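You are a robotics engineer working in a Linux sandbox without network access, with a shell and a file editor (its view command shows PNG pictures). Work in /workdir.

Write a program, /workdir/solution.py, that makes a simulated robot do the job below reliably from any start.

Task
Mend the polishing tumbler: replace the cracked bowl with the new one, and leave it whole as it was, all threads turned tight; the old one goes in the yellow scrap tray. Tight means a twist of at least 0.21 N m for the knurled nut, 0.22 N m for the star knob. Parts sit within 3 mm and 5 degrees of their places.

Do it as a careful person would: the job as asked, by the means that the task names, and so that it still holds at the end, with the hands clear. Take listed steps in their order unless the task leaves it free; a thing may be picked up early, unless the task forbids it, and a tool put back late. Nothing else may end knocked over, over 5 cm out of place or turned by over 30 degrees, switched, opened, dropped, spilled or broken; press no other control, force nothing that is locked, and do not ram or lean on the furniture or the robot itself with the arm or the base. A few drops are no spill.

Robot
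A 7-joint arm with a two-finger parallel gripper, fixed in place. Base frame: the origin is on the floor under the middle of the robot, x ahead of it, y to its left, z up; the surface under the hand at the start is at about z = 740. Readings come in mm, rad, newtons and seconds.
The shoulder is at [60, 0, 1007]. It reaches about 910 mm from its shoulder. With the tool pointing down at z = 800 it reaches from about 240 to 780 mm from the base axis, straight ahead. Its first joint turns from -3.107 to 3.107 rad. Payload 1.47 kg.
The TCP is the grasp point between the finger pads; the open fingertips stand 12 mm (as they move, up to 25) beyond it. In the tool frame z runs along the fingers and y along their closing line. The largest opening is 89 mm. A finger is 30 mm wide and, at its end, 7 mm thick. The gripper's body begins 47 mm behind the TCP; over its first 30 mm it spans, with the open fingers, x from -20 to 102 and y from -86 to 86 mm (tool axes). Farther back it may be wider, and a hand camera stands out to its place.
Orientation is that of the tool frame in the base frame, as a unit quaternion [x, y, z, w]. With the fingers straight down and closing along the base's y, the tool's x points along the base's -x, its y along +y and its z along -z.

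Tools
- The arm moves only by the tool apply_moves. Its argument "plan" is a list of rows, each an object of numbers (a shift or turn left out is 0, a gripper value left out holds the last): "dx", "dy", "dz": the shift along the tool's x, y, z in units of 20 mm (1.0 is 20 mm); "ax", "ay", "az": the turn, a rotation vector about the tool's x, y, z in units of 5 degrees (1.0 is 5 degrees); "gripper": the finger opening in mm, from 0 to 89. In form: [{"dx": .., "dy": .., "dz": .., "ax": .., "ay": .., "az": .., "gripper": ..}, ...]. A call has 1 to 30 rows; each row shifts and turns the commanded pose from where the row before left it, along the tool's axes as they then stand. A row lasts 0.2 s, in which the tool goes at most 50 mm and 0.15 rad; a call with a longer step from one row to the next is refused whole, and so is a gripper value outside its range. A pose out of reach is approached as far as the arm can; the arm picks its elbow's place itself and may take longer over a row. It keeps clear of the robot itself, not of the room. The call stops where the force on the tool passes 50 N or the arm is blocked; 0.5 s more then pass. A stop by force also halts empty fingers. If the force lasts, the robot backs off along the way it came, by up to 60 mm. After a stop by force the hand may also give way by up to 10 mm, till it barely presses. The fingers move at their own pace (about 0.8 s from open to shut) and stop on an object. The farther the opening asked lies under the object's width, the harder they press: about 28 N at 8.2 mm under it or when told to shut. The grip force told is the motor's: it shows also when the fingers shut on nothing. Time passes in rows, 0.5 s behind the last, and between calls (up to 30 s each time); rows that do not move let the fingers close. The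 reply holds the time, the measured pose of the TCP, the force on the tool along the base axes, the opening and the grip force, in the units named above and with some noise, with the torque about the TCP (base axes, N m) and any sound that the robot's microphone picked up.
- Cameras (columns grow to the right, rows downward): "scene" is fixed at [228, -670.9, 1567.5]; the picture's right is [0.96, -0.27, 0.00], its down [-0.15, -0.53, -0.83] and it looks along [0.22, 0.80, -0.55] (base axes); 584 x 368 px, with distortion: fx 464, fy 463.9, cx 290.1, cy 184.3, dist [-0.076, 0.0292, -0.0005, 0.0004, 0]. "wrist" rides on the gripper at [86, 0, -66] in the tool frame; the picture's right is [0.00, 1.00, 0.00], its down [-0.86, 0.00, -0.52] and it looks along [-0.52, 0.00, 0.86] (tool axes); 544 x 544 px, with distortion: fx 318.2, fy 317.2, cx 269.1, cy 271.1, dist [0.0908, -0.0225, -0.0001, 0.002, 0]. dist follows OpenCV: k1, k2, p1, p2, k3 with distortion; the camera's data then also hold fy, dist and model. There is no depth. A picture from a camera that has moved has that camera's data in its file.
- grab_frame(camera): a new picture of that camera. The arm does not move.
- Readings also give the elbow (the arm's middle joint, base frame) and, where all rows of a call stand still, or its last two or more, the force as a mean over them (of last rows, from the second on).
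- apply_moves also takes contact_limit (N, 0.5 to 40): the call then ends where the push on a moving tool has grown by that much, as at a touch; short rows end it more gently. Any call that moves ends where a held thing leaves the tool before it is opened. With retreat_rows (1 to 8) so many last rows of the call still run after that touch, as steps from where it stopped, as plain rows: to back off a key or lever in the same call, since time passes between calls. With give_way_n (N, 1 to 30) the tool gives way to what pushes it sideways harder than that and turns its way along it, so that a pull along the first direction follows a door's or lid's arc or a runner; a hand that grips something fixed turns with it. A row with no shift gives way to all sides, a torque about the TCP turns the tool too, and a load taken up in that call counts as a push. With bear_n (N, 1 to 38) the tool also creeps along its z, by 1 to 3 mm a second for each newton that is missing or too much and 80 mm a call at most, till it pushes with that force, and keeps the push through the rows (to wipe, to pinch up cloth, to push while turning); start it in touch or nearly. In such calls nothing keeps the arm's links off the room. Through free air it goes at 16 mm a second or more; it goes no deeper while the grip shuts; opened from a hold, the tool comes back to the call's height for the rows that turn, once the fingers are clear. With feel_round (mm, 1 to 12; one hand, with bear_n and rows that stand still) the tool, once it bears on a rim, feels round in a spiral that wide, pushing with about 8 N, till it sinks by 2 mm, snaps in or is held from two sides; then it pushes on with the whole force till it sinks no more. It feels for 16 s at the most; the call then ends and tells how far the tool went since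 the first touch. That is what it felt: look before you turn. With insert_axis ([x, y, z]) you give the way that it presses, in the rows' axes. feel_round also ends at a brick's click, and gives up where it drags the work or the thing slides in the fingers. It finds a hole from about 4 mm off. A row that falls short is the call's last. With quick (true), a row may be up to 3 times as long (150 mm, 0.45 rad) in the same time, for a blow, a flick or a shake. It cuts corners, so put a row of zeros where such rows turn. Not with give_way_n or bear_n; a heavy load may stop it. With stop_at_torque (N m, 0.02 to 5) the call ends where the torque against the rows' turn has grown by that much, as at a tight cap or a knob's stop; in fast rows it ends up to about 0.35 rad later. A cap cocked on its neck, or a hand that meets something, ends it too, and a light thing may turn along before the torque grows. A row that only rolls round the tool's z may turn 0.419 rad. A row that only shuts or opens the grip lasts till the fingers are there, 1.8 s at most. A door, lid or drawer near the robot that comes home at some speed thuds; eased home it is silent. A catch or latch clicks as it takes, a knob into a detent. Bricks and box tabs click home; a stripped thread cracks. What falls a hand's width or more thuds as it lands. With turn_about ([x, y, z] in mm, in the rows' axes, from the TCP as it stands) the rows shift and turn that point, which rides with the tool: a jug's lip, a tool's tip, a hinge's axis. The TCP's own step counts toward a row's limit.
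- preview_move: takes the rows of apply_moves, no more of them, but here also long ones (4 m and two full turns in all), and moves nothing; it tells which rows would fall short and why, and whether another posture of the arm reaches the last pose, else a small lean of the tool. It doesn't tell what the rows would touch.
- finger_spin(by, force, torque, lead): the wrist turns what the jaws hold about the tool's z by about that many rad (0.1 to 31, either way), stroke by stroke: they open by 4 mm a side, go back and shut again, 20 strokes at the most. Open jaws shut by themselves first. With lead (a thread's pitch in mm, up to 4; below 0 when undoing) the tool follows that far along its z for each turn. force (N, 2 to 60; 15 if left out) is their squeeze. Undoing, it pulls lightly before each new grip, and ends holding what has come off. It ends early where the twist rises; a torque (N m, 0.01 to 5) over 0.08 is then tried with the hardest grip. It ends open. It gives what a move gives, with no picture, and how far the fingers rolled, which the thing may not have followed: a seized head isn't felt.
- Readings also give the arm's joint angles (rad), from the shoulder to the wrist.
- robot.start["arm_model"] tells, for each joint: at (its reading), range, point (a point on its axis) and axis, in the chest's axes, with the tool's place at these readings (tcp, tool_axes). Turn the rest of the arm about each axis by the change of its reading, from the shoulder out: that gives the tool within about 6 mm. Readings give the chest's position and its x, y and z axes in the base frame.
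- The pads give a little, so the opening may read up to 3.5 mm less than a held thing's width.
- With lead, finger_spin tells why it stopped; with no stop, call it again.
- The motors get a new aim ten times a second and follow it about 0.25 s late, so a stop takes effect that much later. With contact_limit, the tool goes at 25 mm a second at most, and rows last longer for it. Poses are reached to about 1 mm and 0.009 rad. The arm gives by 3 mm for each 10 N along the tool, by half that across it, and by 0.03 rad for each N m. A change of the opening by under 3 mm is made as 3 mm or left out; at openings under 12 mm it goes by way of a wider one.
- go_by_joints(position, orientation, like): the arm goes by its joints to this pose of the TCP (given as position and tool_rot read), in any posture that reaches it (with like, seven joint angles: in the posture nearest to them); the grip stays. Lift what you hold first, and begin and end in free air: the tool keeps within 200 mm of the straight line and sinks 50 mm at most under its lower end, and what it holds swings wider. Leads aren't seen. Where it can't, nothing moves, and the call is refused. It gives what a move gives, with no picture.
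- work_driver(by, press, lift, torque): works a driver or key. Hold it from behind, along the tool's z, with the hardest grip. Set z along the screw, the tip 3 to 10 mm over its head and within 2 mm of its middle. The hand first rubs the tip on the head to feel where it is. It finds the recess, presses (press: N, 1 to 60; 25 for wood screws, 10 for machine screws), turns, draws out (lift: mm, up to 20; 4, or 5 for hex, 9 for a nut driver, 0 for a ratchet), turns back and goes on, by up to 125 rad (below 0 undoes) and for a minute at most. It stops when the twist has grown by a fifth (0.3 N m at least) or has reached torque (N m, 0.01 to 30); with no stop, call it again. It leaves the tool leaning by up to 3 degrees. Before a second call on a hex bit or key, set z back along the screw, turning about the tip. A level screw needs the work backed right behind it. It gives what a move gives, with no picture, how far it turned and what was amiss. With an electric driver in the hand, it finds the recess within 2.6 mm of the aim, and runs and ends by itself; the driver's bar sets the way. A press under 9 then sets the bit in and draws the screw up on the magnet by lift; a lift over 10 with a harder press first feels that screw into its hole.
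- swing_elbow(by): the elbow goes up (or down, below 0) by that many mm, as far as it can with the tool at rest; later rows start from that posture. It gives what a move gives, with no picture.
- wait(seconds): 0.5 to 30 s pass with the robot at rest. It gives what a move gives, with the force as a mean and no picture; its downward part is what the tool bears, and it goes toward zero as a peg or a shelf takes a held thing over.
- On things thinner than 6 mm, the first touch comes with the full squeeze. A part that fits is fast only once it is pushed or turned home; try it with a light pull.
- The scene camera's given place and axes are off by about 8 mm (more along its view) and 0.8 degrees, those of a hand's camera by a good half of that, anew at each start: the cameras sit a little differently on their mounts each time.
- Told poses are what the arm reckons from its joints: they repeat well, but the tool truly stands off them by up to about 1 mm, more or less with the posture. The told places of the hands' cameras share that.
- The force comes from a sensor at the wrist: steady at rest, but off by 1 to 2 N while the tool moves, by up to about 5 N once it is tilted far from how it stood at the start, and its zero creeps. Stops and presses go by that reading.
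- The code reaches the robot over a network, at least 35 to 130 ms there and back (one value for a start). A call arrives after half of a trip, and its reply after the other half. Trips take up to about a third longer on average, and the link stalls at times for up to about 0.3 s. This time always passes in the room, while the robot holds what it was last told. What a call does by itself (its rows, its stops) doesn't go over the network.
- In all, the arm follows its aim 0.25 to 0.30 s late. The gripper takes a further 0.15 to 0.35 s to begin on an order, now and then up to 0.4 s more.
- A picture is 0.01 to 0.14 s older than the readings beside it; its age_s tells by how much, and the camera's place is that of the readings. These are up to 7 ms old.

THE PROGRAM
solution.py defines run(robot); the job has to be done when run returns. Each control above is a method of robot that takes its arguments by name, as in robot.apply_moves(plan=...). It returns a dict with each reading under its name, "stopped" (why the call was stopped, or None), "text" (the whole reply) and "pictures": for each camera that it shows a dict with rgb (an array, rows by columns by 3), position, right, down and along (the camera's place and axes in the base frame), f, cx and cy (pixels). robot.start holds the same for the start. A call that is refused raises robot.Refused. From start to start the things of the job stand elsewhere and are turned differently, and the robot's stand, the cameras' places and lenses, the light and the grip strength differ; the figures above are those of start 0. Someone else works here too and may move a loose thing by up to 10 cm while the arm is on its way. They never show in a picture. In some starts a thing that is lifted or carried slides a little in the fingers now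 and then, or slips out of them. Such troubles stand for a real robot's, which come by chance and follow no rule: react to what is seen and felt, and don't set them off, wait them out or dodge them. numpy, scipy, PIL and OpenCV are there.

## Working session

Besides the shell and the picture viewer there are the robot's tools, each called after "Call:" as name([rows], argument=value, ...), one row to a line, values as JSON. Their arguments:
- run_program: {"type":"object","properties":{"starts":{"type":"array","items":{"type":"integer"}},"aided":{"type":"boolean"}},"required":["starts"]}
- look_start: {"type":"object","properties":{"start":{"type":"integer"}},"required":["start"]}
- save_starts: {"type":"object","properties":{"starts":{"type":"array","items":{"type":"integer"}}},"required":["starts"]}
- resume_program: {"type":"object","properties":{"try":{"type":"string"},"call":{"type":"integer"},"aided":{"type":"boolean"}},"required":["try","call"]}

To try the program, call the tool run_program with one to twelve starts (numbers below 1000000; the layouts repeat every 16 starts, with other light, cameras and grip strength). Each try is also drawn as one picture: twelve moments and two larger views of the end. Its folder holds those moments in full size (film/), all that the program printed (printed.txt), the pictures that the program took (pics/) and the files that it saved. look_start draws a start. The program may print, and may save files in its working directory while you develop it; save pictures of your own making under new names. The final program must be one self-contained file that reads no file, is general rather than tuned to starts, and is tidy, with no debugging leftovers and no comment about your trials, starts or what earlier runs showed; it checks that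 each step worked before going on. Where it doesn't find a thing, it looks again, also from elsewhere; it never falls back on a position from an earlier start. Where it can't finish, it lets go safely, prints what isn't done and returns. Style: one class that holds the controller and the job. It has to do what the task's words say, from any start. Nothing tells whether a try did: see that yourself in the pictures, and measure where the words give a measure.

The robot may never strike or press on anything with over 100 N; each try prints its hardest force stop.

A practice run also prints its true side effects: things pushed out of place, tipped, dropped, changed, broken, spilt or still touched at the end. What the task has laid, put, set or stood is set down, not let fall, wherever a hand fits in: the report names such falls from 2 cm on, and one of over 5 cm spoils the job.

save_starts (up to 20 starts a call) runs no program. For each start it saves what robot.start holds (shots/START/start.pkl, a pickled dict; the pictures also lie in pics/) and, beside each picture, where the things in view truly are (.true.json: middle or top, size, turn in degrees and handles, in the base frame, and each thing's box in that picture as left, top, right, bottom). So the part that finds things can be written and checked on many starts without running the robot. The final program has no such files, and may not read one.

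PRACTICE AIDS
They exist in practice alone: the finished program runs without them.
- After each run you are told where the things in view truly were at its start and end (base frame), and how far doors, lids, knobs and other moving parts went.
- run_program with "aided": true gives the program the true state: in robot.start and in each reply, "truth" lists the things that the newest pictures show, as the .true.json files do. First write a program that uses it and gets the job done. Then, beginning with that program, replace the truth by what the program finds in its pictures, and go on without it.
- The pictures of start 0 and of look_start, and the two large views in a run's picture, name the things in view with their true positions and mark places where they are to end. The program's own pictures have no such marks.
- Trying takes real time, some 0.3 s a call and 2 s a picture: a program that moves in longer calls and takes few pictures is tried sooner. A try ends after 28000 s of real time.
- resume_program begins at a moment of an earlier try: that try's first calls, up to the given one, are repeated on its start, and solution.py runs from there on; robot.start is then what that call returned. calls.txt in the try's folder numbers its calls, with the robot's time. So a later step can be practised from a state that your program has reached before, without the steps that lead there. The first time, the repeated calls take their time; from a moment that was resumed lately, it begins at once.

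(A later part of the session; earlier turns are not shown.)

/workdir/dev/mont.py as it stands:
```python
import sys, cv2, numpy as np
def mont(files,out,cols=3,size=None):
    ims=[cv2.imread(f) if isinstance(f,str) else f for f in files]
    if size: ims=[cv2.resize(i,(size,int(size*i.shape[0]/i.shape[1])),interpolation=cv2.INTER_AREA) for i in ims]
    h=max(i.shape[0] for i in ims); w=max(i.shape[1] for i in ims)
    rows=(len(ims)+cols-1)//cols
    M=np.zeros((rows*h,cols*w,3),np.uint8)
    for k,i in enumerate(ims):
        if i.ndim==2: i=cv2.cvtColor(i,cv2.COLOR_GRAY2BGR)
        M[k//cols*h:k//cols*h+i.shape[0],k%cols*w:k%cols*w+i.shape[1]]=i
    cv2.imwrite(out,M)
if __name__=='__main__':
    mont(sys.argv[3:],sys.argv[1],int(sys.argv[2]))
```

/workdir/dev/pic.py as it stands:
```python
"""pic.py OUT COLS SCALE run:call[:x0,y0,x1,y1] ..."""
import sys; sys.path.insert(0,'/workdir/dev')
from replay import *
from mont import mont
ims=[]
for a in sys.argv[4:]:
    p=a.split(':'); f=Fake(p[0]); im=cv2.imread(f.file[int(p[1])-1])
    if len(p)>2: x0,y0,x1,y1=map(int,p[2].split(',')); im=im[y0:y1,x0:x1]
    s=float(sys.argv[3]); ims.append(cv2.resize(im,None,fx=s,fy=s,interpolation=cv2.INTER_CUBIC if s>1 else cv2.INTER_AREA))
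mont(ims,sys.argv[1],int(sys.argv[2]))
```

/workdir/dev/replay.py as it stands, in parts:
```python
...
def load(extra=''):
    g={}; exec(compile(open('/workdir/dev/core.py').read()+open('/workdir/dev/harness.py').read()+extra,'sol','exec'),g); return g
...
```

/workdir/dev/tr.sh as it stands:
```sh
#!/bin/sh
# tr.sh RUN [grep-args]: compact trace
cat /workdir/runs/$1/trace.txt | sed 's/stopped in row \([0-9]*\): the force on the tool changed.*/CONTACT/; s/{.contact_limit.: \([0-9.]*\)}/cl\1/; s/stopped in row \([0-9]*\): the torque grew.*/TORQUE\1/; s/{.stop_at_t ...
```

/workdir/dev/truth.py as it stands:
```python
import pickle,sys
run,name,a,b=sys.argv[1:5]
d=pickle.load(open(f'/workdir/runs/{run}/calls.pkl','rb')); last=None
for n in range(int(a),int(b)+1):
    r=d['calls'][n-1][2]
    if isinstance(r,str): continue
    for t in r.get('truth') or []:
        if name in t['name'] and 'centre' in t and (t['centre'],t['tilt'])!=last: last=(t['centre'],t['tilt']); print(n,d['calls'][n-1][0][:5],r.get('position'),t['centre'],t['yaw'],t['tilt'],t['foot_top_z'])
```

```bash
cd /workdir/dev; ./tr.sh 028_start38 210 | sed -n '/#213 /,$p' | grep -E "choose \(cushion|CONTACT|patch.*foot|spot \(view,cushion.*foot|!!|== " | sed 's/(\[0.0,0.0,-26.5.*-> / -> /' | cut -c1-210 | head -50
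```

```text
 spot (view,cushion,[446.9,327.3,740.0],600) -> {foot=[405.05,390.16,740.0] score=0.65} 
 patch (view,cushion,[446.9,327.3,740.0],600) -> {foot=[454.71,805.45,740.0] score=0.75 heading=-1.61} 
 spot (view,cushion,[446.9,327.3,740.0],600) -> {foot=[404.9,389.01,740.0] score=0.75} 
 patch (view,cushion,[446.9,327.3,740.0],600) -> {foot=[403.3,839.08,740.0] score=0.61 heading=-1.31} 
 spot (view,cushion,[404.9,389.01,740.0],25) -> {foot=[403.61,390.28,740.0] score=0.51} 
 patch (view,cushion,[404.9,389.01,740.0],25) -> {foot=[402.55,390.54,740.0] score=0.78 heading=3.10} 
 choose (cushion,[403.61,390.28,740.0],( -> None 
 choose (cushion,[403.61,390.28,740.0],( -> None 
!! pick_up: LookupError('the rubber cushion is out of reach')
== transfer (new,lay_aside)
  #279 apply1 cl3.0 t535.3 p[387.8,582.0,817.3] F[0.2,0.0,0.3] Tz0.01 g5.2 j7 0.391 CONTACT
== transfer (cushion,lay_aside)
 spot (view,cushion,[403.61,390.28,740.0],150) -> {foot=[403.27,390.46,740.0] score=0.67} 
 spot (view,cushion,[403.27,390.46,740.0],25) -> {foot=[403.29,390.52,740.0] score=0.66} 
 choose (cushion,[403.29,390.52,740.0],( -> None 
 choose (cushion,[403.29,390.52,740.0],( -> {score=-40.76 foot=[403.29,390.52,740.0] point=[403.67,390.44,770.18] room=-9.00 roll=1.05 tilt=0.35 offset=[-0.39,0.0,-30.18]} 
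  #298 apply2 cl4.0 t564.5 p[403.5,390.2,789.3] F[0.3,-0.7,0.9] Tz-0.03 g47.3 j7 1.101 CONTACT
!! pick_up: LookupError('the hand was stopped on its way to the rubber cushion')
 spot (view,cushion,[403.29,390.52,740.0],150) -> {foot=[403.3,390.52,740.0] score=0.64} 
 spot (view,cushion,[403.3,390.52,740.0],25) -> {foot=[403.32,390.57,740.0] score=0.66} 
 choose (cushion,[403.32,390.57,740.0],( -> None 
 choose (cushion,[403.32,390.57,740.0],( -> None 
!! pick_up: LookupError('the rubber cushion is out of reach')
 spot (view,cushion,[403.32,390.57,740.0],150) -> {foot=[403.52,390.64,740.0] score=0.67} 
 spot (view,cushion,[403.52,390.64,740.0],25) -> {foot=[403.53,390.59,740.0] score=0.64} 
 choose (cushion,[403.53,390.59,740.0],( -> None 
 choose (cushion,[403.53,390.59,740.0],( -> {score=-46.21 foot=[403.53,390.59,740.0] point=[403.92,390.51,770.18] room=-10.82 roll=1.05 tilt=0.35 offset=[-0.39,0.0,-30.18]} 
  #329 apply2 cl4.0 t609.3 p[403.7,390.5,790.7] F[0.5,-0.6,0.1] Tz0.01 g47.3 j7 1.724 CONTACT
!! pick_up: LookupError('the hand was stopped on its way to the rubber cushion')
 spot (view,cushion,[403.53,390.59,740.0],150) -> {foot=[403.32,390.62,740.0] score=0.59} 
 spot (view,cushion,[403.32,390.62,740.0],25) -> {foot=[403.25,390.66,740.0] score=0.65} 
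 choose (cushion,[403.25,390.66,740.0],( -> None 
 choose (cushion,[403.25,390.66,740.0],( -> None 
!! pick_up: LookupError('the rubber cushion is out of reach')
 spot (view,cushion,[403.25,390.66,740.0],150) -> {foot=[403.56,390.74,740.0] score=0.63} 
 spot (view,cushion,[403.56,390.74,740.0],25) -> {foot=[403.69,390.75,740.0] score=0.64} 
 choose (cushion,[403.69,390.75,740.0],( -> None 
 choose (cushion,[403.69,390.75,740.0],( -> {score=-42.22 foot=[403.69,390.75,740.0] point=[404.08,390.67,770.18] room=-9.49 roll=1.05 tilt=0.35 offset=[-0.39,0.0,-30.18]} 
  #358 apply2 cl4.0 t648.1 p[403.9,391.1,792.3] F[0.6,-0.5,-0.2] Tz0.01 g47.6 j7 1.752 CONTACT
!! pick_up: LookupError('the hand was stopped on its way to the rubber cushion')
 spot (view,cushion,[403.69,390.75,740.0],150) -> {foot=[403.39,391.09,740.0] score=0.63} 
 spot (view,cushion,[403.39,391.09,740.0],25) -> {foot=[403.45,390.93,740.0] score=0.63} 
 choose (cushion,[403.45,390.93,740.0],( -> None 
 choose (cushion,[403.45,390.93,740.0],( -> None 
!! pick_up: LookupError('the rubber cushion is out of reach')
 spot (view,cushion,[403.45,390.93,740.0],150) -> {foot=[403.46,390.6,740.0] score=0.68} 
 spot (view,cushion,[403.46,390.6,740.0],25) -> {foot=[403.4,390.63,740.0] score=0.65} 
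 choose (cushion,[403.4,390.63,740.0],( -> None 
 choose (cushion,[403.4,390.63,740.0],( -> {score=-40.76 foot=[403.4,390.63,740.0] point=[403.78,390.55,770.18] room=-9.00 roll=1.05 tilt=0.35 offset=[-0.39,0.0,-30.18]} 
  #387 apply2 cl4.0 t687.8 p[403.3,390.7,788.8] F[0.2,-1.1,-0.1] Tz0.01 g48.1 j7 1.796 CONTACT
```

```bash
cd /workdir/dev; ./tr.sh 028_start37 175 | grep -n "== transfer" | tail -12; ./tr.sh 028_start37 175 | awk '/== transfer \(steel,lay_aside/{c++} c>=3' | grep -v "^ feel\|unwind" | tail -75
```

```text
379:== transfer (steel,put_on)
406:== transfer (cushion,lay_aside)
433:== transfer (new,lay_aside)
462:== transfer (steel,lay_aside)
483:== transfer (new,turn_bowl)
582:== transfer (new,put_on)
610:== transfer (cushion,put_on)
635:== transfer (steel,put_on)
705:== transfer (nut,put_on)
873:== transfer (steel,lay_aside)
900:== transfer (cushion,lay_aside)
924:== transfer (new,lay_aside)
== transfer (steel,lay_aside)
  #531 apply1  t956.7 p[484.2,246.1,1231.1] F[-0.4,0.3,0.7] Tz-0.04 g41.2 j7 -0.044  
  #532 apply10  t960.2 p[469.1,522.0,997.7] F[0.5,-0.3,0.0] Tz0.0 g41.2 j7 0.099  
  #533 pic
 spot (view,new,[468.63,523.01,825.0],120) -> {foot=[467.63,522.9,825.0] score=0.83} 
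 follow_stud (view) -> None axis [468.19,521.81]
  #534 apply1  t961.2 p[467.9,521.2,991.0] F[0.5,-0.1,0.2] Tz-0.01 g41.2 j7 0.105  
  #535 go_by0  t962.9 p[468.4,522.1,988.2] F[0.2,-0.1,0.0] Tz0.0 g41.2 j7 0.103  
  #536 apply2 cl4.0 t966.9 p[468.1,521.8,905.1] F[0.2,0.1,0.3] Tz0.0 g41.2 j7 0.129  
  #537 apply1  t968.9 p[468.5,521.7,906.1] F[0.3,-0.2,7.1] Tz-0.04 g28.4 j7 0.126  
  #538 apply1  t969.8 p[468.1,521.6,905.9] F[0.4,0.0,1.5] Tz-0.01 g28.4 j7 0.124  
  #539 apply2 cl5.0 t974.2 p[468.6,521.7,980.2] F[0.2,-0.4,-0.2] Tz0.0 g28.4 j7 0.103  
 slide (979.60,4) -> True 
 choose (steel,[[388.5,263.0,753.0],[388.5,359.0,753.0]],(([0.0,0.0,-25 -> {score=40.25 foot=[388.5,263.0,753.0] point=[388.5,263.0,778.6] room=21.21 roll=-0.75 tilt=0.00 offs
  #540 apply17  t978.9 p[388.6,263.2,859.5] F[0.4,-0.4,-0.2] Tz-0.01 g28.1 j7 -0.747  
  #541 pic
 spot (view,steel,[388.6,263.2,833.34],10) -> {foot=[389.33,263.66,833.34] score=0.84} 
 weigh_up (steel,view) -> None offset [0.56,-0.65,-25.6]
  #542 apply1  t979.9 p[387.6,263.2,849.3] F[0.6,-0.5,-0.2] Tz0.0 g28.1 j7 -0.737  
  #543 apply2 cl4.0 t982.7 p[387.0,262.6,794.3] F[0.1,-0.5,-0.3] Tz0.0 g28.1 j7 -0.658  
  #544 apply1 cl3.0 t984.3 p[387.2,262.8,780.0] F[0.0,-0.4,0.9] Tz0.0 g28.1 j7 -0.632 CONTACT
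  #545 apply2  t985.5 p[387.3,262.8,780.0] F[0.0,-0.6,0.1] Tz0.0 g41.2 j7 -0.634  
  #546 apply2  t986.6 p[387.1,262.7,825.6] F[0.3,-0.1,0.1] Tz-0.01 g41.2 j7 -0.707  
== transfer (cushion,lay_aside)
  #547 apply1  t987.8 p[387.2,262.7,825.6] F[0.3,-0.1,0.1] Tz-0.01 g47.3 j7 -0.707  
  #548 apply13  t991.1 p[466.7,522.3,995.3] F[0.3,0.4,-0.5] Tz0.0 g47.3 j7 0.115  
  #549 pic
 spot (view,new,[468.19,521.81,825.0],120) -> {foot=[468.49,522.2,825.0] score=0.85} 
 follow_stud (view) -> None axis [468.83,521.38]
  #550 apply3  t992.6 p[464.3,516.4,988.5] F[0.0,0.0,1.0] Tz0.0 g47.3 j7 0.152  
  #551 go_by0  t993.4 p[464.6,516.2,988.4] F[-0.4,-0.2,0.9] Tz-0.01 g47.3 j7 0.15  
  #552 apply3 cl4.0 t998.0 p[465.0,516.3,903.9] F[-0.1,0.2,0.7] Tz0.0 g47.3 j7 0.188 CONTACT
!! take_off: LookupError('the hand was stopped on its way to the rubber cushion')
  #553 apply1  t998.8 p[464.9,516.8,904.1] F[-0.3,0.4,0.8] Tz-0.02 g47.3 j7 0.19  
  #554 apply6  t1000.6 p[429.9,471.5,1016.1] F[0.0,0.2,0.6] Tz0.0 g47.3 j7 0.089  
  #555 apply1  t1002.1 p[430.0,471.4,1016.5] F[-0.1,0.0,0.3] Tz0.0 g88.7 j7 0.089  
  #556 pic
 spot (view,new,[468.83,521.38,825.0],120) -> {foot=[469.01,523.09,825.0] score=0.90} 
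 spot (view,cushion,[468.83,521.38,871.0],5) -> None 
  #557 apply1  t1003.1 p[430.0,471.4,1016.5] F[-0.2,-0.1,0.1] Tz0.0 g88.7 j7 0.089  
  #558 apply1  t1004.0 p[430.0,471.4,1016.5] F[-0.3,-0.3,0.2] Tz0.0 g88.7 j7 0.089  
  #559 pic
 spot (view,cushion,[468.83,521.38,830.0],65) -> {foot=[468.94,521.44,830.0] score=0.52} 
 patch (view,cushion,[468.83,521.38,830.0],65) -> {foot=[461.75,530.58,830.0] score=0.72 heading=None} 
== transfer (new,lay_aside)
  #560 apply1  t1005.8 p[430.0,471.4,1016.5] F[-0.2,-0.2,0.1] Tz0.0 g32.5 j7 0.089  
 choose (new,arr,(([0.0,73.0,-76.0],0.00),([0.0,-73.0,-76.0],0.00),([2.08,-> {score=77.50 foot=[354.0,660.0,740.0] point=[281.02,661.63,816.0] room=91.24 roll=-0.30 tilt=0.00 
  #561 apply16  t1010.4 p[469.0,521.3,997.0] F[0.3,-0.4,-0.2] Tz0.0 g32.5 j7 -1.407  
  #562 pic
 spot (view,new,[468.83,521.38,825.0],120) -> {foot=[465.24,537.79,825.0] score=0.27} 
  #563 apply5  t1012.2 p[442.6,507.5,1076.1] F[0.1,-0.6,-0.2] Tz0.0 g32.5 j7 -1.428  
  #564 pic
 spot (view,new,[465.24,537.79,825.0],120) -> {foot=[454.51,531.05,825.0] score=0.30} 
  #565 apply3  t1013.6 p[455.0,531.1,997.0] F[0.0,-0.7,0.5] Tz-0.01 g32.5 j7 -1.407  
  #566 pic
 spot (view,new,[454.51,531.05,825.0],120) -> {foot=[460.97,539.7,825.0] score=0.26} 
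  #567 apply1  t1014.8 p[461.1,539.4,996.3] F[0.2,-0.3,0.3] Tz-0.01 g32.5 j7 -1.426  
  #568 pic
 spot (view,new,[460.97,539.7,825.0],120) -> {foot=[458.03,535.45,825.0] score=0.26} 
!! take_off: RuntimeError('the tumbler was lost from sight')
  #569 apply1  t1016.3 p[461.3,539.4,996.6] F[0.5,-0.6,0.4] Tz0.0 g46.4 j7 -1.428  
  #570 apply2 cl8.0 t1017.7 p[460.4,539.2,1016.3] F[0.5,-0.1,-0.2] Tz0.0 g46.4 j7 -1.463  out of reach,approached as far as the arm can: row 1 (row 1: the arm is stretched; sh
```

```bash
cd /workdir/dev; ./tr.sh 028_start37 175 | sed -n 610,704p | grep -v "^ feel\|unwind" | cut -c1-150 | head -60; python3 truth.py 028_start37 cushion 380 570 | tail -8
```

```text
== transfer (cushion,put_on)
  #374 apply1  t739.3 p[422.2,464.1,996.7] F[0.1,-0.6,-0.2] Tz0.0 g48.1 j7 -1.456  
 choose (cushion,[388.5,263.0,753.0],(([0.0,0.0,-26.5],0.00)),(-2.10,-1.95 -> {score=40.25 foot=[388.5,263.0,753.0] point=[388.5,263.0,779.5] room=23.
  #375 apply14  t742.9 p[387.9,263.2,860.2] F[0.2,-0.8,-0.1] Tz0.0 g48.1 j7 -0.745  
  #376 pic
 spot (view,cushion,[388.5,263.0,753.0],30) -> {foot=[388.23,263.26,753.0] score=0.96} 
  #377 apply1  t744.0 p[388.0,263.1,858.3] F[0.4,-0.3,0.1] Tz0.0 g48.1 j7 -0.744  
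  #378 go_by0  t744.8 p[388.2,263.2,857.5] F[0.7,-0.1,-0.1] Tz0.0 g48.1 j7 -0.744  
  #379 apply2 cl4.0 t748.6 p[388.4,263.7,780.2] F[0.1,-0.3,0.1] Tz0.01 g48.1 j7 -0.654  
  #380 apply1  t749.8 p[388.5,263.4,780.2] F[0.2,-0.3,0.5] Tz0.0 g33.1 j7 -0.654  
  #381 apply1  t750.6 p[388.4,262.8,794.3] F[-0.1,-0.1,-0.2] Tz0.0 g33.1 j7 -0.675  
  #382 apply18  t755.2 p[467.0,519.8,1013.3] F[-0.1,-0.3,0.1] Tz0.0 g33.1 j7 0.077  
  #383 pic
 spot (view,new,[467.59,520.22,825.0],120) -> {foot=[468.29,521.34,825.0] score=0.74} 
 follow_stud (view) -> None axis [467.33,519.94]
 spot (view,cushion,[467.0,519.8,986.24],10) -> {foot=[467.6,520.1,986.24] score=0.62} 
 weigh_up (cushion,view) -> None offset [0.6,-0.29,-26.5]
  #384 apply1  t757.1 p[466.9,520.2,981.8] F[0.0,-0.3,0.2] Tz0.0 g33.1 j7 0.096  
  #385 go_by0  t758.8 p[466.9,520.1,981.8] F[-0.1,0.0,0.0] Tz0.0 g33.1 j7 0.096  
  #386 apply2 cl5.0 t762.6 p[466.7,519.8,900.3] F[0.2,-0.5,0.1] Tz-0.01 g34.8 j7 0.113  
 slide (900.00,1.50,7) -> True 
  #387 apply2  t763.9 p[466.6,519.9,900.4] F[-0.2,-0.5,-0.1] Tz0.0 g47.3 j7 0.113  
  #388 apply3  t765.3 p[466.6,519.3,997.2] F[0.0,-0.6,0.2] Tz0.0 g47.3 j7 0.089  
== transfer (steel,put_on)
  #389 apply1  t766.5 p[466.5,519.2,996.9] F[0.0,-0.4,0.1] Tz0.0 g41.2 j7 0.089  
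  #390 apply5  t768.2 p[428.9,470.3,1016.7] F[-0.2,0.0,0.2] Tz0.0 g41.2 j7 0.056  
  #391 apply1  t769.6 p[428.6,470.7,1016.8] F[-0.2,0.2,-0.3] Tz-0.01 g88.7 j7 0.056  
  #392 pic
 spot (view,new,[467.33,519.94,825.0],120) -> {foot=[468.44,521.03,825.0] score=0.89} 
 spot (view,steel,[467.33,519.94,879.0],5) -> None 
  #393 apply1  t770.6 p[428.6,470.7,1016.8] F[0.0,0.1,0.0] Tz0.0 g88.7 j7 0.056  
  #394 apply1  t771.5 p[428.6,470.7,1016.8] F[-0.3,0.2,0.2] Tz-0.01 g88.7 j7 0.056  
  #395 pic
 spot (view,steel,[467.33,519.94,830.0],65) -> None 
 patch (view,steel,[467.33,519.94,830.0],65) -> None 
  #396 apply6  t773.7 p[302.1,304.8,1016.0] F[-0.1,0.3,0.8] Tz0.0 g88.7 j7 -0.169  
  #397 apply1  t774.5 p[302.4,305.2,1016.0] F[-0.2,-0.2,0.4] Tz0.0 g88.7 j7 -0.169  
  #398 pic
 spot (view,steel,[342.0,354.0,740.0],150) -> {foot=[339.7,355.13,740.0] score=0.98} 
 patch (view,steel,[342.0,354.0,740.0],150) -> None 
  #399 apply1  t775.7 p[300.2,306.2,1016.2] F[-0.1,0.1,0.2] Tz0.0 g88.7 j7 -0.164  
  #400 apply1  t776.6 p[300.2,306.0,1016.1] F[-0.3,0.0,0.2] Tz0.0 g88.7 j7 -0.164  
  #401 pic
 spot (view,steel,[339.7,355.13,740.0],25) -> {foot=[339.9,355.25,740.0] score=0.98} 
 patch (view,steel,[339.7,355.13,740.0],25) -> None 
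 search (steel) -> None 
  #402 apply1  t778.7 p[300.2,306.0,1016.1] F[-0.3,0.0,0.3] Tz0.0 g41.2 j7 -0.164  
 choose (steel,[339.9,355.25,740.0],(([0.0,0.0,-25.6],0.00),([-3.52,0.0, -> {score=28.06 foot=[339.9,355.25,740.0] point=[339.9,355.25,765.6] room=8.7
  #403 apply17  t783.0 p[339.7,355.8,846.5] F[0.1,-0.2,0.0] Tz0.0 g41.2 j7 1.134  
  #404 pic
 spot (view,steel,[339.9,355.25,740.0],30) -> {foot=[340.34,354.87,740.0] score=0.97} 
  #405 apply1  t784.0 p[340.6,355.5,844.3] F[0.1,-0.3,0.1] Tz0.01 g41.2 j7 1.136  
  #406 go_by0  t784.9 p[340.4,355.2,844.1] F[0.3,-0.3,0.3] Tz0.0 g41.2 j7 1.136  
  #407 apply2 cl4.0 t788.7 p[339.8,354.6,766.0] F[0.4,-0.4,0.0] Tz0.0 g41.2 j7 1.269  
  #408 apply1  t790.1 p[340.0,354.6,766.2] F[0.2,-0.3,0.5] Tz0.01 g28.7 j7 1.269  
  #409 apply1  t791.0 p[340.6,354.9,781.9] F[0.1,-0.2,-0.1] Tz0.0 g28.7 j7 1.239  
 choose (steel,arr,(([0.0,0.0,-25.6],0.00)),arr) -> {score=44.02 foot=[342.0,234.0,740.0] point=[342.0,234.0,765.6] room=21.00 roll=0.30 tilt=0.00 off
  #410 apply9  t794.0 p[342.1,233.7,846.2] F[0.5,0.0,0.0] Tz0.0 g28.7 j7 0.213  
  #411 pic
  #412 apply1  t794.9 p[341.3,234.2,836.2] F[0.5,-0.3,0.1] Tz0.0 g28.7 j7 0.225  
387 apply [466.6, 519.9, 900.4] [467.0, 520.0, 875.0] -113.0 0 [871.0, 879.0]
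429 apply [468.0, 521.4, 926.7] [464.0, 528.0, 877.0] -113.0 3 [872.0, 883.0]
430 apply [467.7, 522.3, 928.3] [463.0, 528.0, 877.0] -113.0 2 [872.0, 882.0]
431 apply [468.7, 522.8, 906.3] [463.0, 528.0, 877.0] -113.0 0 [873.0, 881.0]
538 apply [468.1, 521.6, 905.9] [463.0, 528.0, 877.0] -113.0 1 [872.0, 881.0]
539 apply [468.6, 521.7, 980.2] [463.0, 528.0, 877.0] -113.0 0 [873.0, 881.0]
552 apply [465.0, 516.3, 903.9] [463.0, 528.0, 877.0] -113.0 2 [872.0, 881.0]
553 apply [464.9, 516.8, 904.1] [463.0, 528.0, 877.0] -113.0 1 [872.0, 881.0]
```

```bash
cd /workdir/dev; ./tr.sh 028_start37 195 | sed -n '/#421 /,/#437 /p' | grep -v "unwind" ; for n in "thick steel" "tumbler base" "new bowl"; do echo $n; python3 truth.py 028_start37 "$n" 420 436; done; python3 pic.py /tmp/p.png 3 1 028_start37:425 028_start37:549 028_start37:562
```

```text
  #421 go_by0  t807.7 p[341.2,234.0,844.4] F[0.2,0.1,-0.1] Tz0.01 g40.9 j7 0.222  
  #422 apply2 cl4.0 t811.5 p[341.6,233.7,766.2] F[0.1,-0.1,0.2] Tz0.01 g40.9 j7 0.382  
  #423 apply1  t813.1 p[341.5,233.6,766.1] F[0.1,-0.4,0.2] Tz0.01 g28.7 j7 0.382  
  #424 apply1  t814.0 p[341.5,233.8,781.0] F[0.1,0.0,-0.5] Tz0.0 g28.7 j7 0.335  
  #425 apply20  t818.9 p[467.3,519.6,1012.0] F[0.4,-0.3,0.1] Tz0.01 g28.7 j7 0.133  
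  #426 pic
 spot (view,new,[467.33,519.94,825.0],120) -> {foot=[468.26,521.54,825.0] score=0.84} 
 follow_stud (view) -> None axis [467.41,520.14]
 spot (view,steel,[467.3,519.6,985.84],10) -> {foot=[467.12,518.35,985.84] score=0.77} 
 weigh_up (steel,view) -> None offset [-1.09,-0.64,-25.6]
  #427 apply1  t820.0 p[467.4,521.0,982.5] F[0.4,0.1,1.2] Tz0.0 g28.7 j7 0.141  
  #428 go_by0  t820.9 p[467.3,521.0,979.9] F[0.3,-0.5,-0.3] Tz0.0 g28.7 j7 0.141  
  #429 apply2 cl5.0 t824.0 p[468.0,521.4,926.7] F[0.3,0.6,0.2] Tz0.01 g28.7 j7 0.159 CONTACT
 feel (900.60,5.00) -> True err [0.42,0.01,0.0]
  #430 apply2  t825.1 p[467.7,522.3,928.3] F[0.3,0.0,-0.4] Tz0.0 g28.7 j7 0.159  
  #431 apply1 cl5.0 t827.2 p[468.7,522.8,906.3] F[0.4,-0.5,0.2] Tz0.0 g28.7 j7 0.164 CONTACT
 feel (900.60,5.00) -> True err [1.12,0.71,0.0]
 slide (900.60,7.00,7) -> True 
  #432 apply2  t828.4 p[467.8,521.8,906.2] F[0.3,-0.4,0.0] Tz0.0 g40.3 j7 0.168  
  #433 apply3  t829.6 p[467.9,521.8,996.3] F[0.1,-0.1,-0.2] Tz0.01 g40.3 j7 0.129  
== transfer (nut,put_on)
  #434 apply1  t830.5 p[467.8,522.0,996.7] F[0.4,-0.1,-0.1] Tz0.0 g40.3 j7 0.129  
  #435 apply5  t832.2 p[429.1,470.6,1016.0] F[-0.1,-0.2,0.5] Tz0.01 g40.3 j7 0.099  
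  #436 apply1  t834.0 p[428.5,470.7,1017.1] F[0.0,0.3,0.7] Tz0.0 g88.7 j7 0.108  
  #437 pic
thick steel
420 apply [341.1, 234.0, 844.2] [341.0, 234.0, 742.0] 110.0 0 [740.0, 745.0]
423 apply [341.5, 233.6, 766.1] [341.0, 233.0, 743.0] 110.0 0 [740.0, 745.0]
424 apply [341.5, 233.8, 781.0] [341.0, 233.0, 758.0] 110.0 0 [755.0, 760.0]
425 apply [467.3, 519.6, 1012.0] [467.0, 519.0, 989.0] 139.0 0 [986.0, 991.0]
427 apply [467.4, 521.0, 982.5] [467.0, 521.0, 959.0] 139.0 0 [956.0, 961.0]
428 go_by [467.3, 521.0, 979.9] [467.0, 520.0, 956.0] 139.0 0 [954.0, 959.0]
429 apply [468.0, 521.4, 926.7] [468.0, 521.0, 903.0] 137.0 1 [900.0, 906.0]
430 apply [467.7, 522.3, 928.3] [468.0, 522.0, 904.0] 137.0 1 [902.0, 907.0]
431 apply [468.7, 522.8, 906.3] [469.0, 522.0, 883.0] 134.0 1 [881.0, 886.0]
432 apply [467.8, 521.8, 906.2] [468.0, 521.0, 883.0] 129.0 0 [881.0, 886.0]
433 apply [467.9, 521.8, 996.3] [467.0, 522.0, 884.0] 131.0 0 [881.0, 886.0]
434 apply [467.8, 522.0, 996.7] [467.0, 522.0, 883.0] 128.0 0 [881.0, 886.0]
435 apply [429.1, 470.6, 1016.0] [467.0, 522.0, 884.0] 124.0 0 [881.0, 886.0]
tumbler base
420 apply [341.1, 234.0, 844.2] [467.0, 520.0, 843.0] -106.0 0 [740.0, 946.0]
429 apply [468.0, 521.4, 926.7] [468.0, 522.0, 843.0] -104.0 0 [740.0, 946.0]
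new bowl
420 apply [341.1, 234.0, 844.2] [468.0, 521.0, 860.0] 4.0 0 [825.0, 895.0]
430 apply [467.7, 522.3, 928.3] [467.0, 523.0, 860.0] -55.0 0 [825.0, 895.0]Traceback (most recent call last):
  File "/workdir/dev/pic.py", line 7, in <module>
    p=a.split(':'); f=Fake(p[0]); im=cv2.imread(f.file[int(p[1])-1])
                                                ~~~~~~^^^^^^^^^^^^^
KeyError: 424
```

View /tmp/p.png

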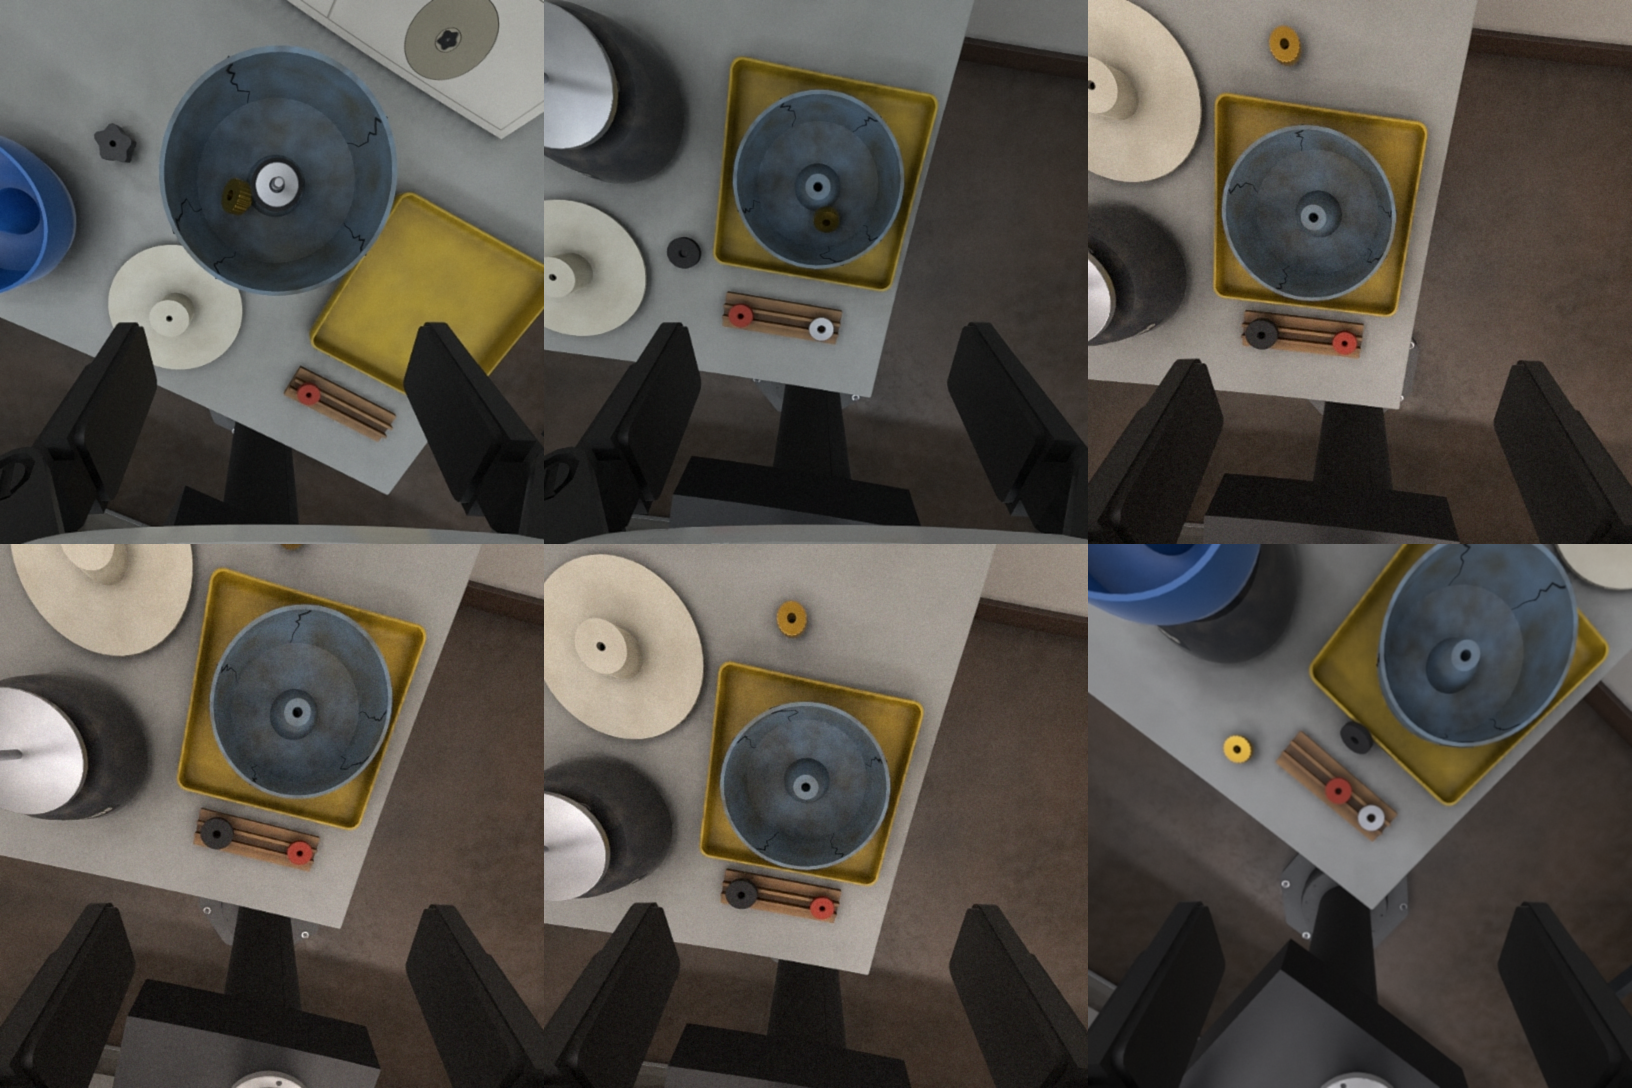

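```bash
cd /workdir/dev; python3 pic.py /tmp/p.png 3 3 028_start37:426:180,200,360,380 028_start37:437:180,90,360,270 028_start37:549:180,200,360,380; n=$(./tr.sh 020_start43 400 | grep -m1 -E "26[0-9] N" | sed 's/ *#\([0-9]*\).*/\1/'); echo $n; ./tr.sh 020_start43 260 | sed -n "/#$((n-5)) /,/#$((n+3)) /p"; for k in cushion "tumbler base" "new bowl"; do echo $k; python3 truth.py 020_start43 "$k" $((n-6)) $((n+8)); done
```

```text
cushion
tumbler base
-6 apply [361.1, 513.8, 957.9] [361.0, 514.0, 843.0] -53.0 0 [740.0, 946.0]
new bowl
-6 apply [361.1, 513.8, 957.9] [361.0, 513.0, 860.0] 32.0 0 [825.0, 895.0]
1 apply [358.3, 62.4, 1168.3] [481.0, 738.0, 775.0] -75.0 0 [740.0, 810.0]
```

View /tmp/p.png

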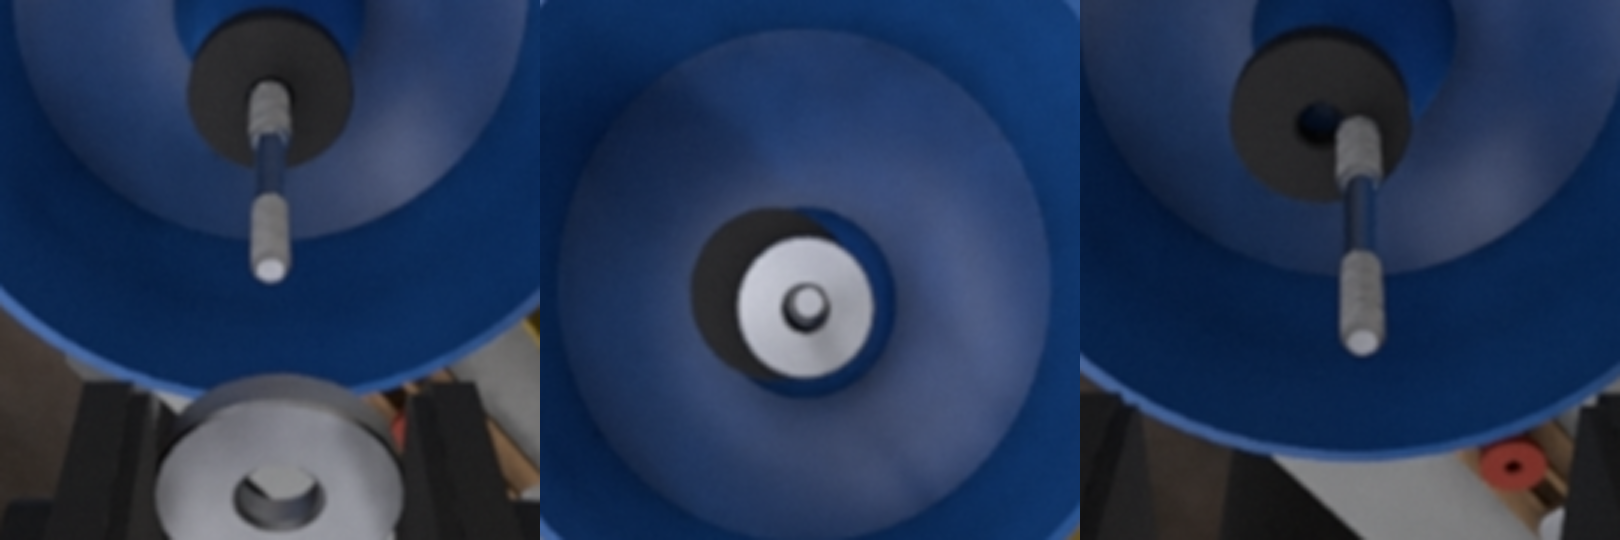

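```bash
cd /workdir/dev; ./tr.sh 020_start43 260 | grep -n -i -E "passed|force on the tool|stopped in" | head; cat ../runs/020_start43/printed.txt; ./tr.sh 020_start43 230 | tail -22; python3 - <<'EOF'
import pickle
d=pickle.load(open('/workdir/runs/028_start37/calls.pkl','rb'))
for n in (428,429,430): print(d['calls'][n-1][2]['text'][:900],'\n')
EOF
```

```text
122:  #76 apply2 cl5.0 t158.0 p[358.8,511.5,966.5] F[0.6,0.2,0.2] Tz0.01 g31.9 j7 0.012 stopped in row 2: the held thing left the tool; the commande 
333:  #206 apply1  t440.1 p[355.6,512.6,905.8] F[0.3,0.1,-0.4] Tz0.02 g47.7 j7 0.384 stopped in row 1: the force on the tool passed its limit at  
the lid slipped from the fingers; looking for it again
The tumbler is mended.
t 761.5 calls 334
  #315 apply15  t689.6 p[361.4,514.1,963.0] F[0.5,-0.4,3.5] Tz0.01 g37.6 j7 -1.955  
  #316 apply11 tq0.1 t693.1 p[360.9,514.3,962.3] F[0.9,0.8,2.8] Tz0.02 g37.6 j7 2.229  
  #317 apply15  t698.1 p[361.2,514.2,961.7] F[0.2,-0.8,2.3] Tz0.02 g36.8 j7 -1.967  
  #318 apply11 tq0.1 t701.3 p[361.2,514.1,961.0] F[0.8,1.2,0.3] Tz0.02 g36.8 j7 2.222  
  #319 apply15  t706.8 p[361.8,514.0,960.9] F[0.7,-2.8,2.6] Tz0.02 g38.0 j7 -1.967  
  #320 apply11 tq0.1 t709.6 p[361.1,514.7,960.5] F[0.9,0.2,0.2] Tz0.03 g38.0 j7 2.215  
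  #321 apply15  t714.3 p[361.1,514.2,960.7] F[0.8,0.2,2.5] Tz0.02 g37.2 j7 -1.958  
  #322 apply11 tq0.1 t717.1 p[361.1,513.9,959.9] F[0.3,-0.1,2.9] Tz0.04 g37.2 j7 2.224  
  #323 apply15  t722.0 p[361.0,513.9,959.8] F[0.6,0.0,2.5] Tz0.02 g37.6 j7 -1.965  
  #324 apply11 tq0.1 t724.8 p[361.2,513.8,959.1] F[0.8,1.2,1.4] Tz-0.03 g37.6 j7 2.215  
  #325 apply15  t730.3 p[361.4,513.8,958.7] F[0.4,0.3,2.7] Tz0.03 g37.6 j7 -1.969  
  #326 apply11 tq0.1 t733.0 p[361.2,514.1,957.8] F[0.5,1.1,0.7] Tz-0.02 g37.6 j7 2.218  
  #327 apply15  t738.2 p[361.4,513.8,958.3] F[0.4,0.1,2.5] Tz0.03 g36.8 j7 -1.974  
  #328 apply11 tq0.1 t740.7 p[361.1,513.8,957.9] F[-0.7,2.7,1.7] Tz0.02 g36.8 j7 0.319 TORQUE7
  #329 finge0 {'by': 1.5,'force': 25.0,'torque': 0.3,'lead': 1.0} t754.6 p[361.0,513.7,957.9] F[1.2,0.6,0.3] Tz0.01 g54.8 j7 0.681 the twist at the wrist rose to the torque asked for fingers rolled: 0.297 | strokes: 2
  #330 apply1  t755.4 p[360.7,513.4,973.1] F[0.9,0.8,0.5] Tz0.01 g54.8 j7 0.679  
  #331 apply2  t757.0 p[360.5,514.9,996.7] F[0.9,0.1,0.4] Tz0.02 g20.8 j7 0.677  
  #332 apply1 cl3.0 t758.8 p[360.7,514.4,975.9] F[0.9,0.4,1.2] Tz0.02 g20.8 j7 0.679 CONTACT
 feel (963.94) -> True err [-0.37,-0.16,0.0]
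  #333 apply1  t760.3 p[360.5,514.2,1000.1] F[1.1,0.5,0.3] Tz0.01 g20.8 j7 0.675  
 touch_top (knob,[361.07,514.56,931.0]) -> 0.10 
  #334 apply2  t761.5 p[360.9,514.6,1060.0] F[1.4,0.6,0.5] Tz0.01 g20.8 j7 0.672  
time_s: 820.9
position: [467.3, 521.0, 979.9]
tool_rot: [0.898, 0.439, 0.0, -0.001]
ft_force: [0.3, -0.5, -0.3]
ft_torque: [0.08, 0.05, 0.0]
finger_gap: 28.7
grip_force: 27.6
joint angles: [0.656, 0.787, 0.497, 0.932, -0.344, 1.492, 0.141]
elbow: [235.2, 165.9, 1180.8]
chest position: [-0.1, -0.1, 1007.0]
chest axes: [[1.0, 0.0, 0.0], [0.0, 1.0, 0.0], [0.0, 0.0, 1.0]] 

time_s: 824.0
position: [468.0, 521.4, 926.7]
tool_rot: [0.898, 0.439, -0.001, -0.002]
ft_force: [0.3, 0.6, 0.2]
ft_torque: [0.04, 0.03, 0.01]
finger_gap: 28.7
grip_force: 28.2
joint angles: [0.625, 0.785, 0.489, 1.094, -0.346, 1.339, 0.159]
elbow: [239.8, 160.0, 1182.2]
joints allow a turn about the tool's z of: [3.142, -3.316]
chest position: [-0.1, -0.1, 1007.0]
chest axes: [[1.0, 0.0, 0.0], [0.0, 1.0, 0.0], [0.0, 0.0, 1.0]]
stopped in row 2: the force on the tool changed by as much as was asked; the commanded pose now lies on the row's line, as far along as the tool got 

time_s: 825.1
position: [467.7, 522.3, 928.3]
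tool_rot: [0.898, 0.439, 0.0, -0.001]
ft_force: [0.3, 0.0, -0.4]
ft_torque: [0.0, 0.05, 0.0]
finger_gap: 28.7
grip_force: 27.7
joint angles: [0.628, 0.789, 0.489, 1.084, -0.346, 1.346, 0.159]
elbow: [240.1, 161.0, 1181.0]
joints allow a turn about the tool's z of: [3.142, -3.316]
chest position: [-0.1, -0.1, 1007.0]
chest axes: [[1.0, 0.0, 0.0], [0.0, 1.0, 0.0], [0.0, 0.0, 1.0]] 
```

```bash
cd /workdir/dev; ./tr.sh 020_start43 330 | sed -n '/#200 /,/#209 /p'; for k in cushion "tumbler base" "new bowl"; do echo $k; python3 truth.py 020_start43 "$k" 200 225; done; python3 - <<'EOF'
import pickle,glob,numpy as np
# jumps of things that sit on the stud, between successive truths
for run in sorted(glob.glob('/workdir/runs/0[12]*_start*')):
    try: d=pickle.load(open(run+'/calls.pkl','rb'))
    except Exception: continue
    last={}; out=[]
    for n,c in enumerate(d['calls'],1):
        if isinstance(c[2],str): continue
        T={t['name']:t for t in c[2].get('truth') or [] if 'centre' in t}
        b=T.get('tumbler base')
        if b and 'tumbler base' in last:
            l=last['tumbler base']; dd=np.hypot(*(np.array(b['centre'])-l['centre'])[:2]); dy=abs(b['yaw']-l['yaw'])
            if dd>1.5 or dy>1.5: out.append(f"#{n} {c[0][:5]} z{c[2]['position'][2]} g{c[2]['finger_gap']} d{dd:.1f} y{dy:.0f}")
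        last.update(T)
    if out: print(run[-11:],out)
EOF
```

```text
  #200 apply1  t427.4 p[338.2,359.4,794.7] F[0.7,0.9,0.0] Tz0.0 g34.0 j7 2.416  
  #201 apply26  t433.1 p[360.5,514.2,1012.6] F[0.7,0.4,0.0] Tz0.0 g34.0 j7 0.332  
  #202 pic
 spot (view,new,[360.0,514.15,825.0],120) -> {foot=[361.55,515.94,825.0] score=0.53} 
 follow_stud (view) -> None axis [360.11,513.95]
 spot (view,cushion,[360.5,514.2,985.94],10) -> {foot=[360.09,515.61,985.94] score=0.76} 
 weigh_up (cushion,view) -> None offset [1.01,1.07,-26.5]
  #203 apply1  t434.2 p[359.9,512.9,981.1] F[0.2,0.8,-0.3] Tz0.01 g34.0 j7 0.349  
  #204 go_by0  t435.1 p[360.0,512.9,981.0] F[0.3,0.8,-0.2] Tz0.01 g34.0 j7 0.349  
  #205 apply2 cl5.0 t438.9 p[360.3,512.8,899.7] F[0.4,0.5,-0.4] Tz0.01 g35.9 j7 0.389  
 feel (900.00,5.00) -> False err [-0.22,0.26,-0.46]
 slide (900.00,1.50,7) -> True 
  #206 apply1  t440.1 p[355.6,512.6,905.8] F[0.3,0.1,-0.4] Tz0.02 g47.7 j7 0.384 stopped in row 1: the force on the tool passed its limit at  
  #207 apply3  t441.2 p[355.7,511.6,997.7] F[0.4,0.4,-0.5] Tz0.0 g46.0 j7 0.321  
== transfer (steel,put_on)
  #208 apply1  t442.2 p[356.4,512.5,996.8] F[0.4,0.5,-0.2] Tz0.0 g41.2 j7 0.321  
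 choose (steel,[338.11,312.01,753.0],(([0.0,0.0,-25.6],0.00)),arr) -> {score=18.86 foot=[338.11,312.01,753.0] point=[338.11,312.01,778.6] roll=-0.30 tilt=0.00 offset=[0.0,0.0,-25.6]} 
  #209 apply11  t445.3 p[338.1,311.7,858.9] F[0.6,0.8,-0.1] Tz0.0 g41.2 j7 0.047  
cushion
200 apply [338.2, 359.4, 794.7] [339.0, 359.0, 772.0] 18.0 0 [768.0, 776.0]
201 apply [360.5, 514.2, 1012.6] [361.0, 515.0, 990.0] 145.0 0 [986.0, 994.0]
202 grab_ None [360.0, 515.0, 990.0] 145.0 0 [986.0, 994.0]
203 apply [359.9, 512.9, 981.1] [360.0, 513.0, 958.0] 145.0 0 [954.0, 962.0]
205 apply [360.3, 512.8, 899.7] [361.0, 513.0, 877.0] 145.0 0 [873.0, 882.0]
206 apply [355.6, 512.6, 905.8] [354.0, 510.0, 876.0] 151.0 2 [871.0, 880.0]
220 apply [360.6, 514.3, 905.8] [354.0, 510.0, 877.0] 151.0 0 [873.0, 881.0]
221 apply [360.6, 514.2, 905.7] [353.0, 509.0, 877.0] 151.0 0 [873.0, 881.0]
tumbler base
200 apply [338.2, 359.4, 794.7] [361.0, 514.0, 843.0] -52.0 0 [740.0, 946.0]
new bowl
200 apply [338.2, 359.4, 794.7] [361.0, 514.0, 860.0] -54.0 0 [825.0, 895.0]
220 apply [360.6, 514.3, 905.8] [361.0, 515.0, 860.0] 32.0 0 [825.0, 895.0]
014_start16 ['#271 apply z934.7 g42.2 d2.0 y2']
014_start18 ['#256 apply z928.5 g42.0 d4.2 y0']
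/016_start0 ['#233 apply z848.6 g38.1 d6.0 y1', '#235 apply z1030.2 g39.1 d7.0 y0', '#254 apply z848.8 g38.4 d7.1 y1', '#256 apply z1030.8 g39.4 d5.4 y0', '#296 apply z848.5 g38.4 d7.1 y1', '#298 apply z1031.3 g39.4 d5.4 y0']
027_start38 ['#91 apply z911.8 g27.3 d1.4 y2']
028_start34 ['#86 apply z928.4 g42.5 d4.0 y0']
028_start37 ['#429 apply z926.7 g28.7 d2.2 y2']
```

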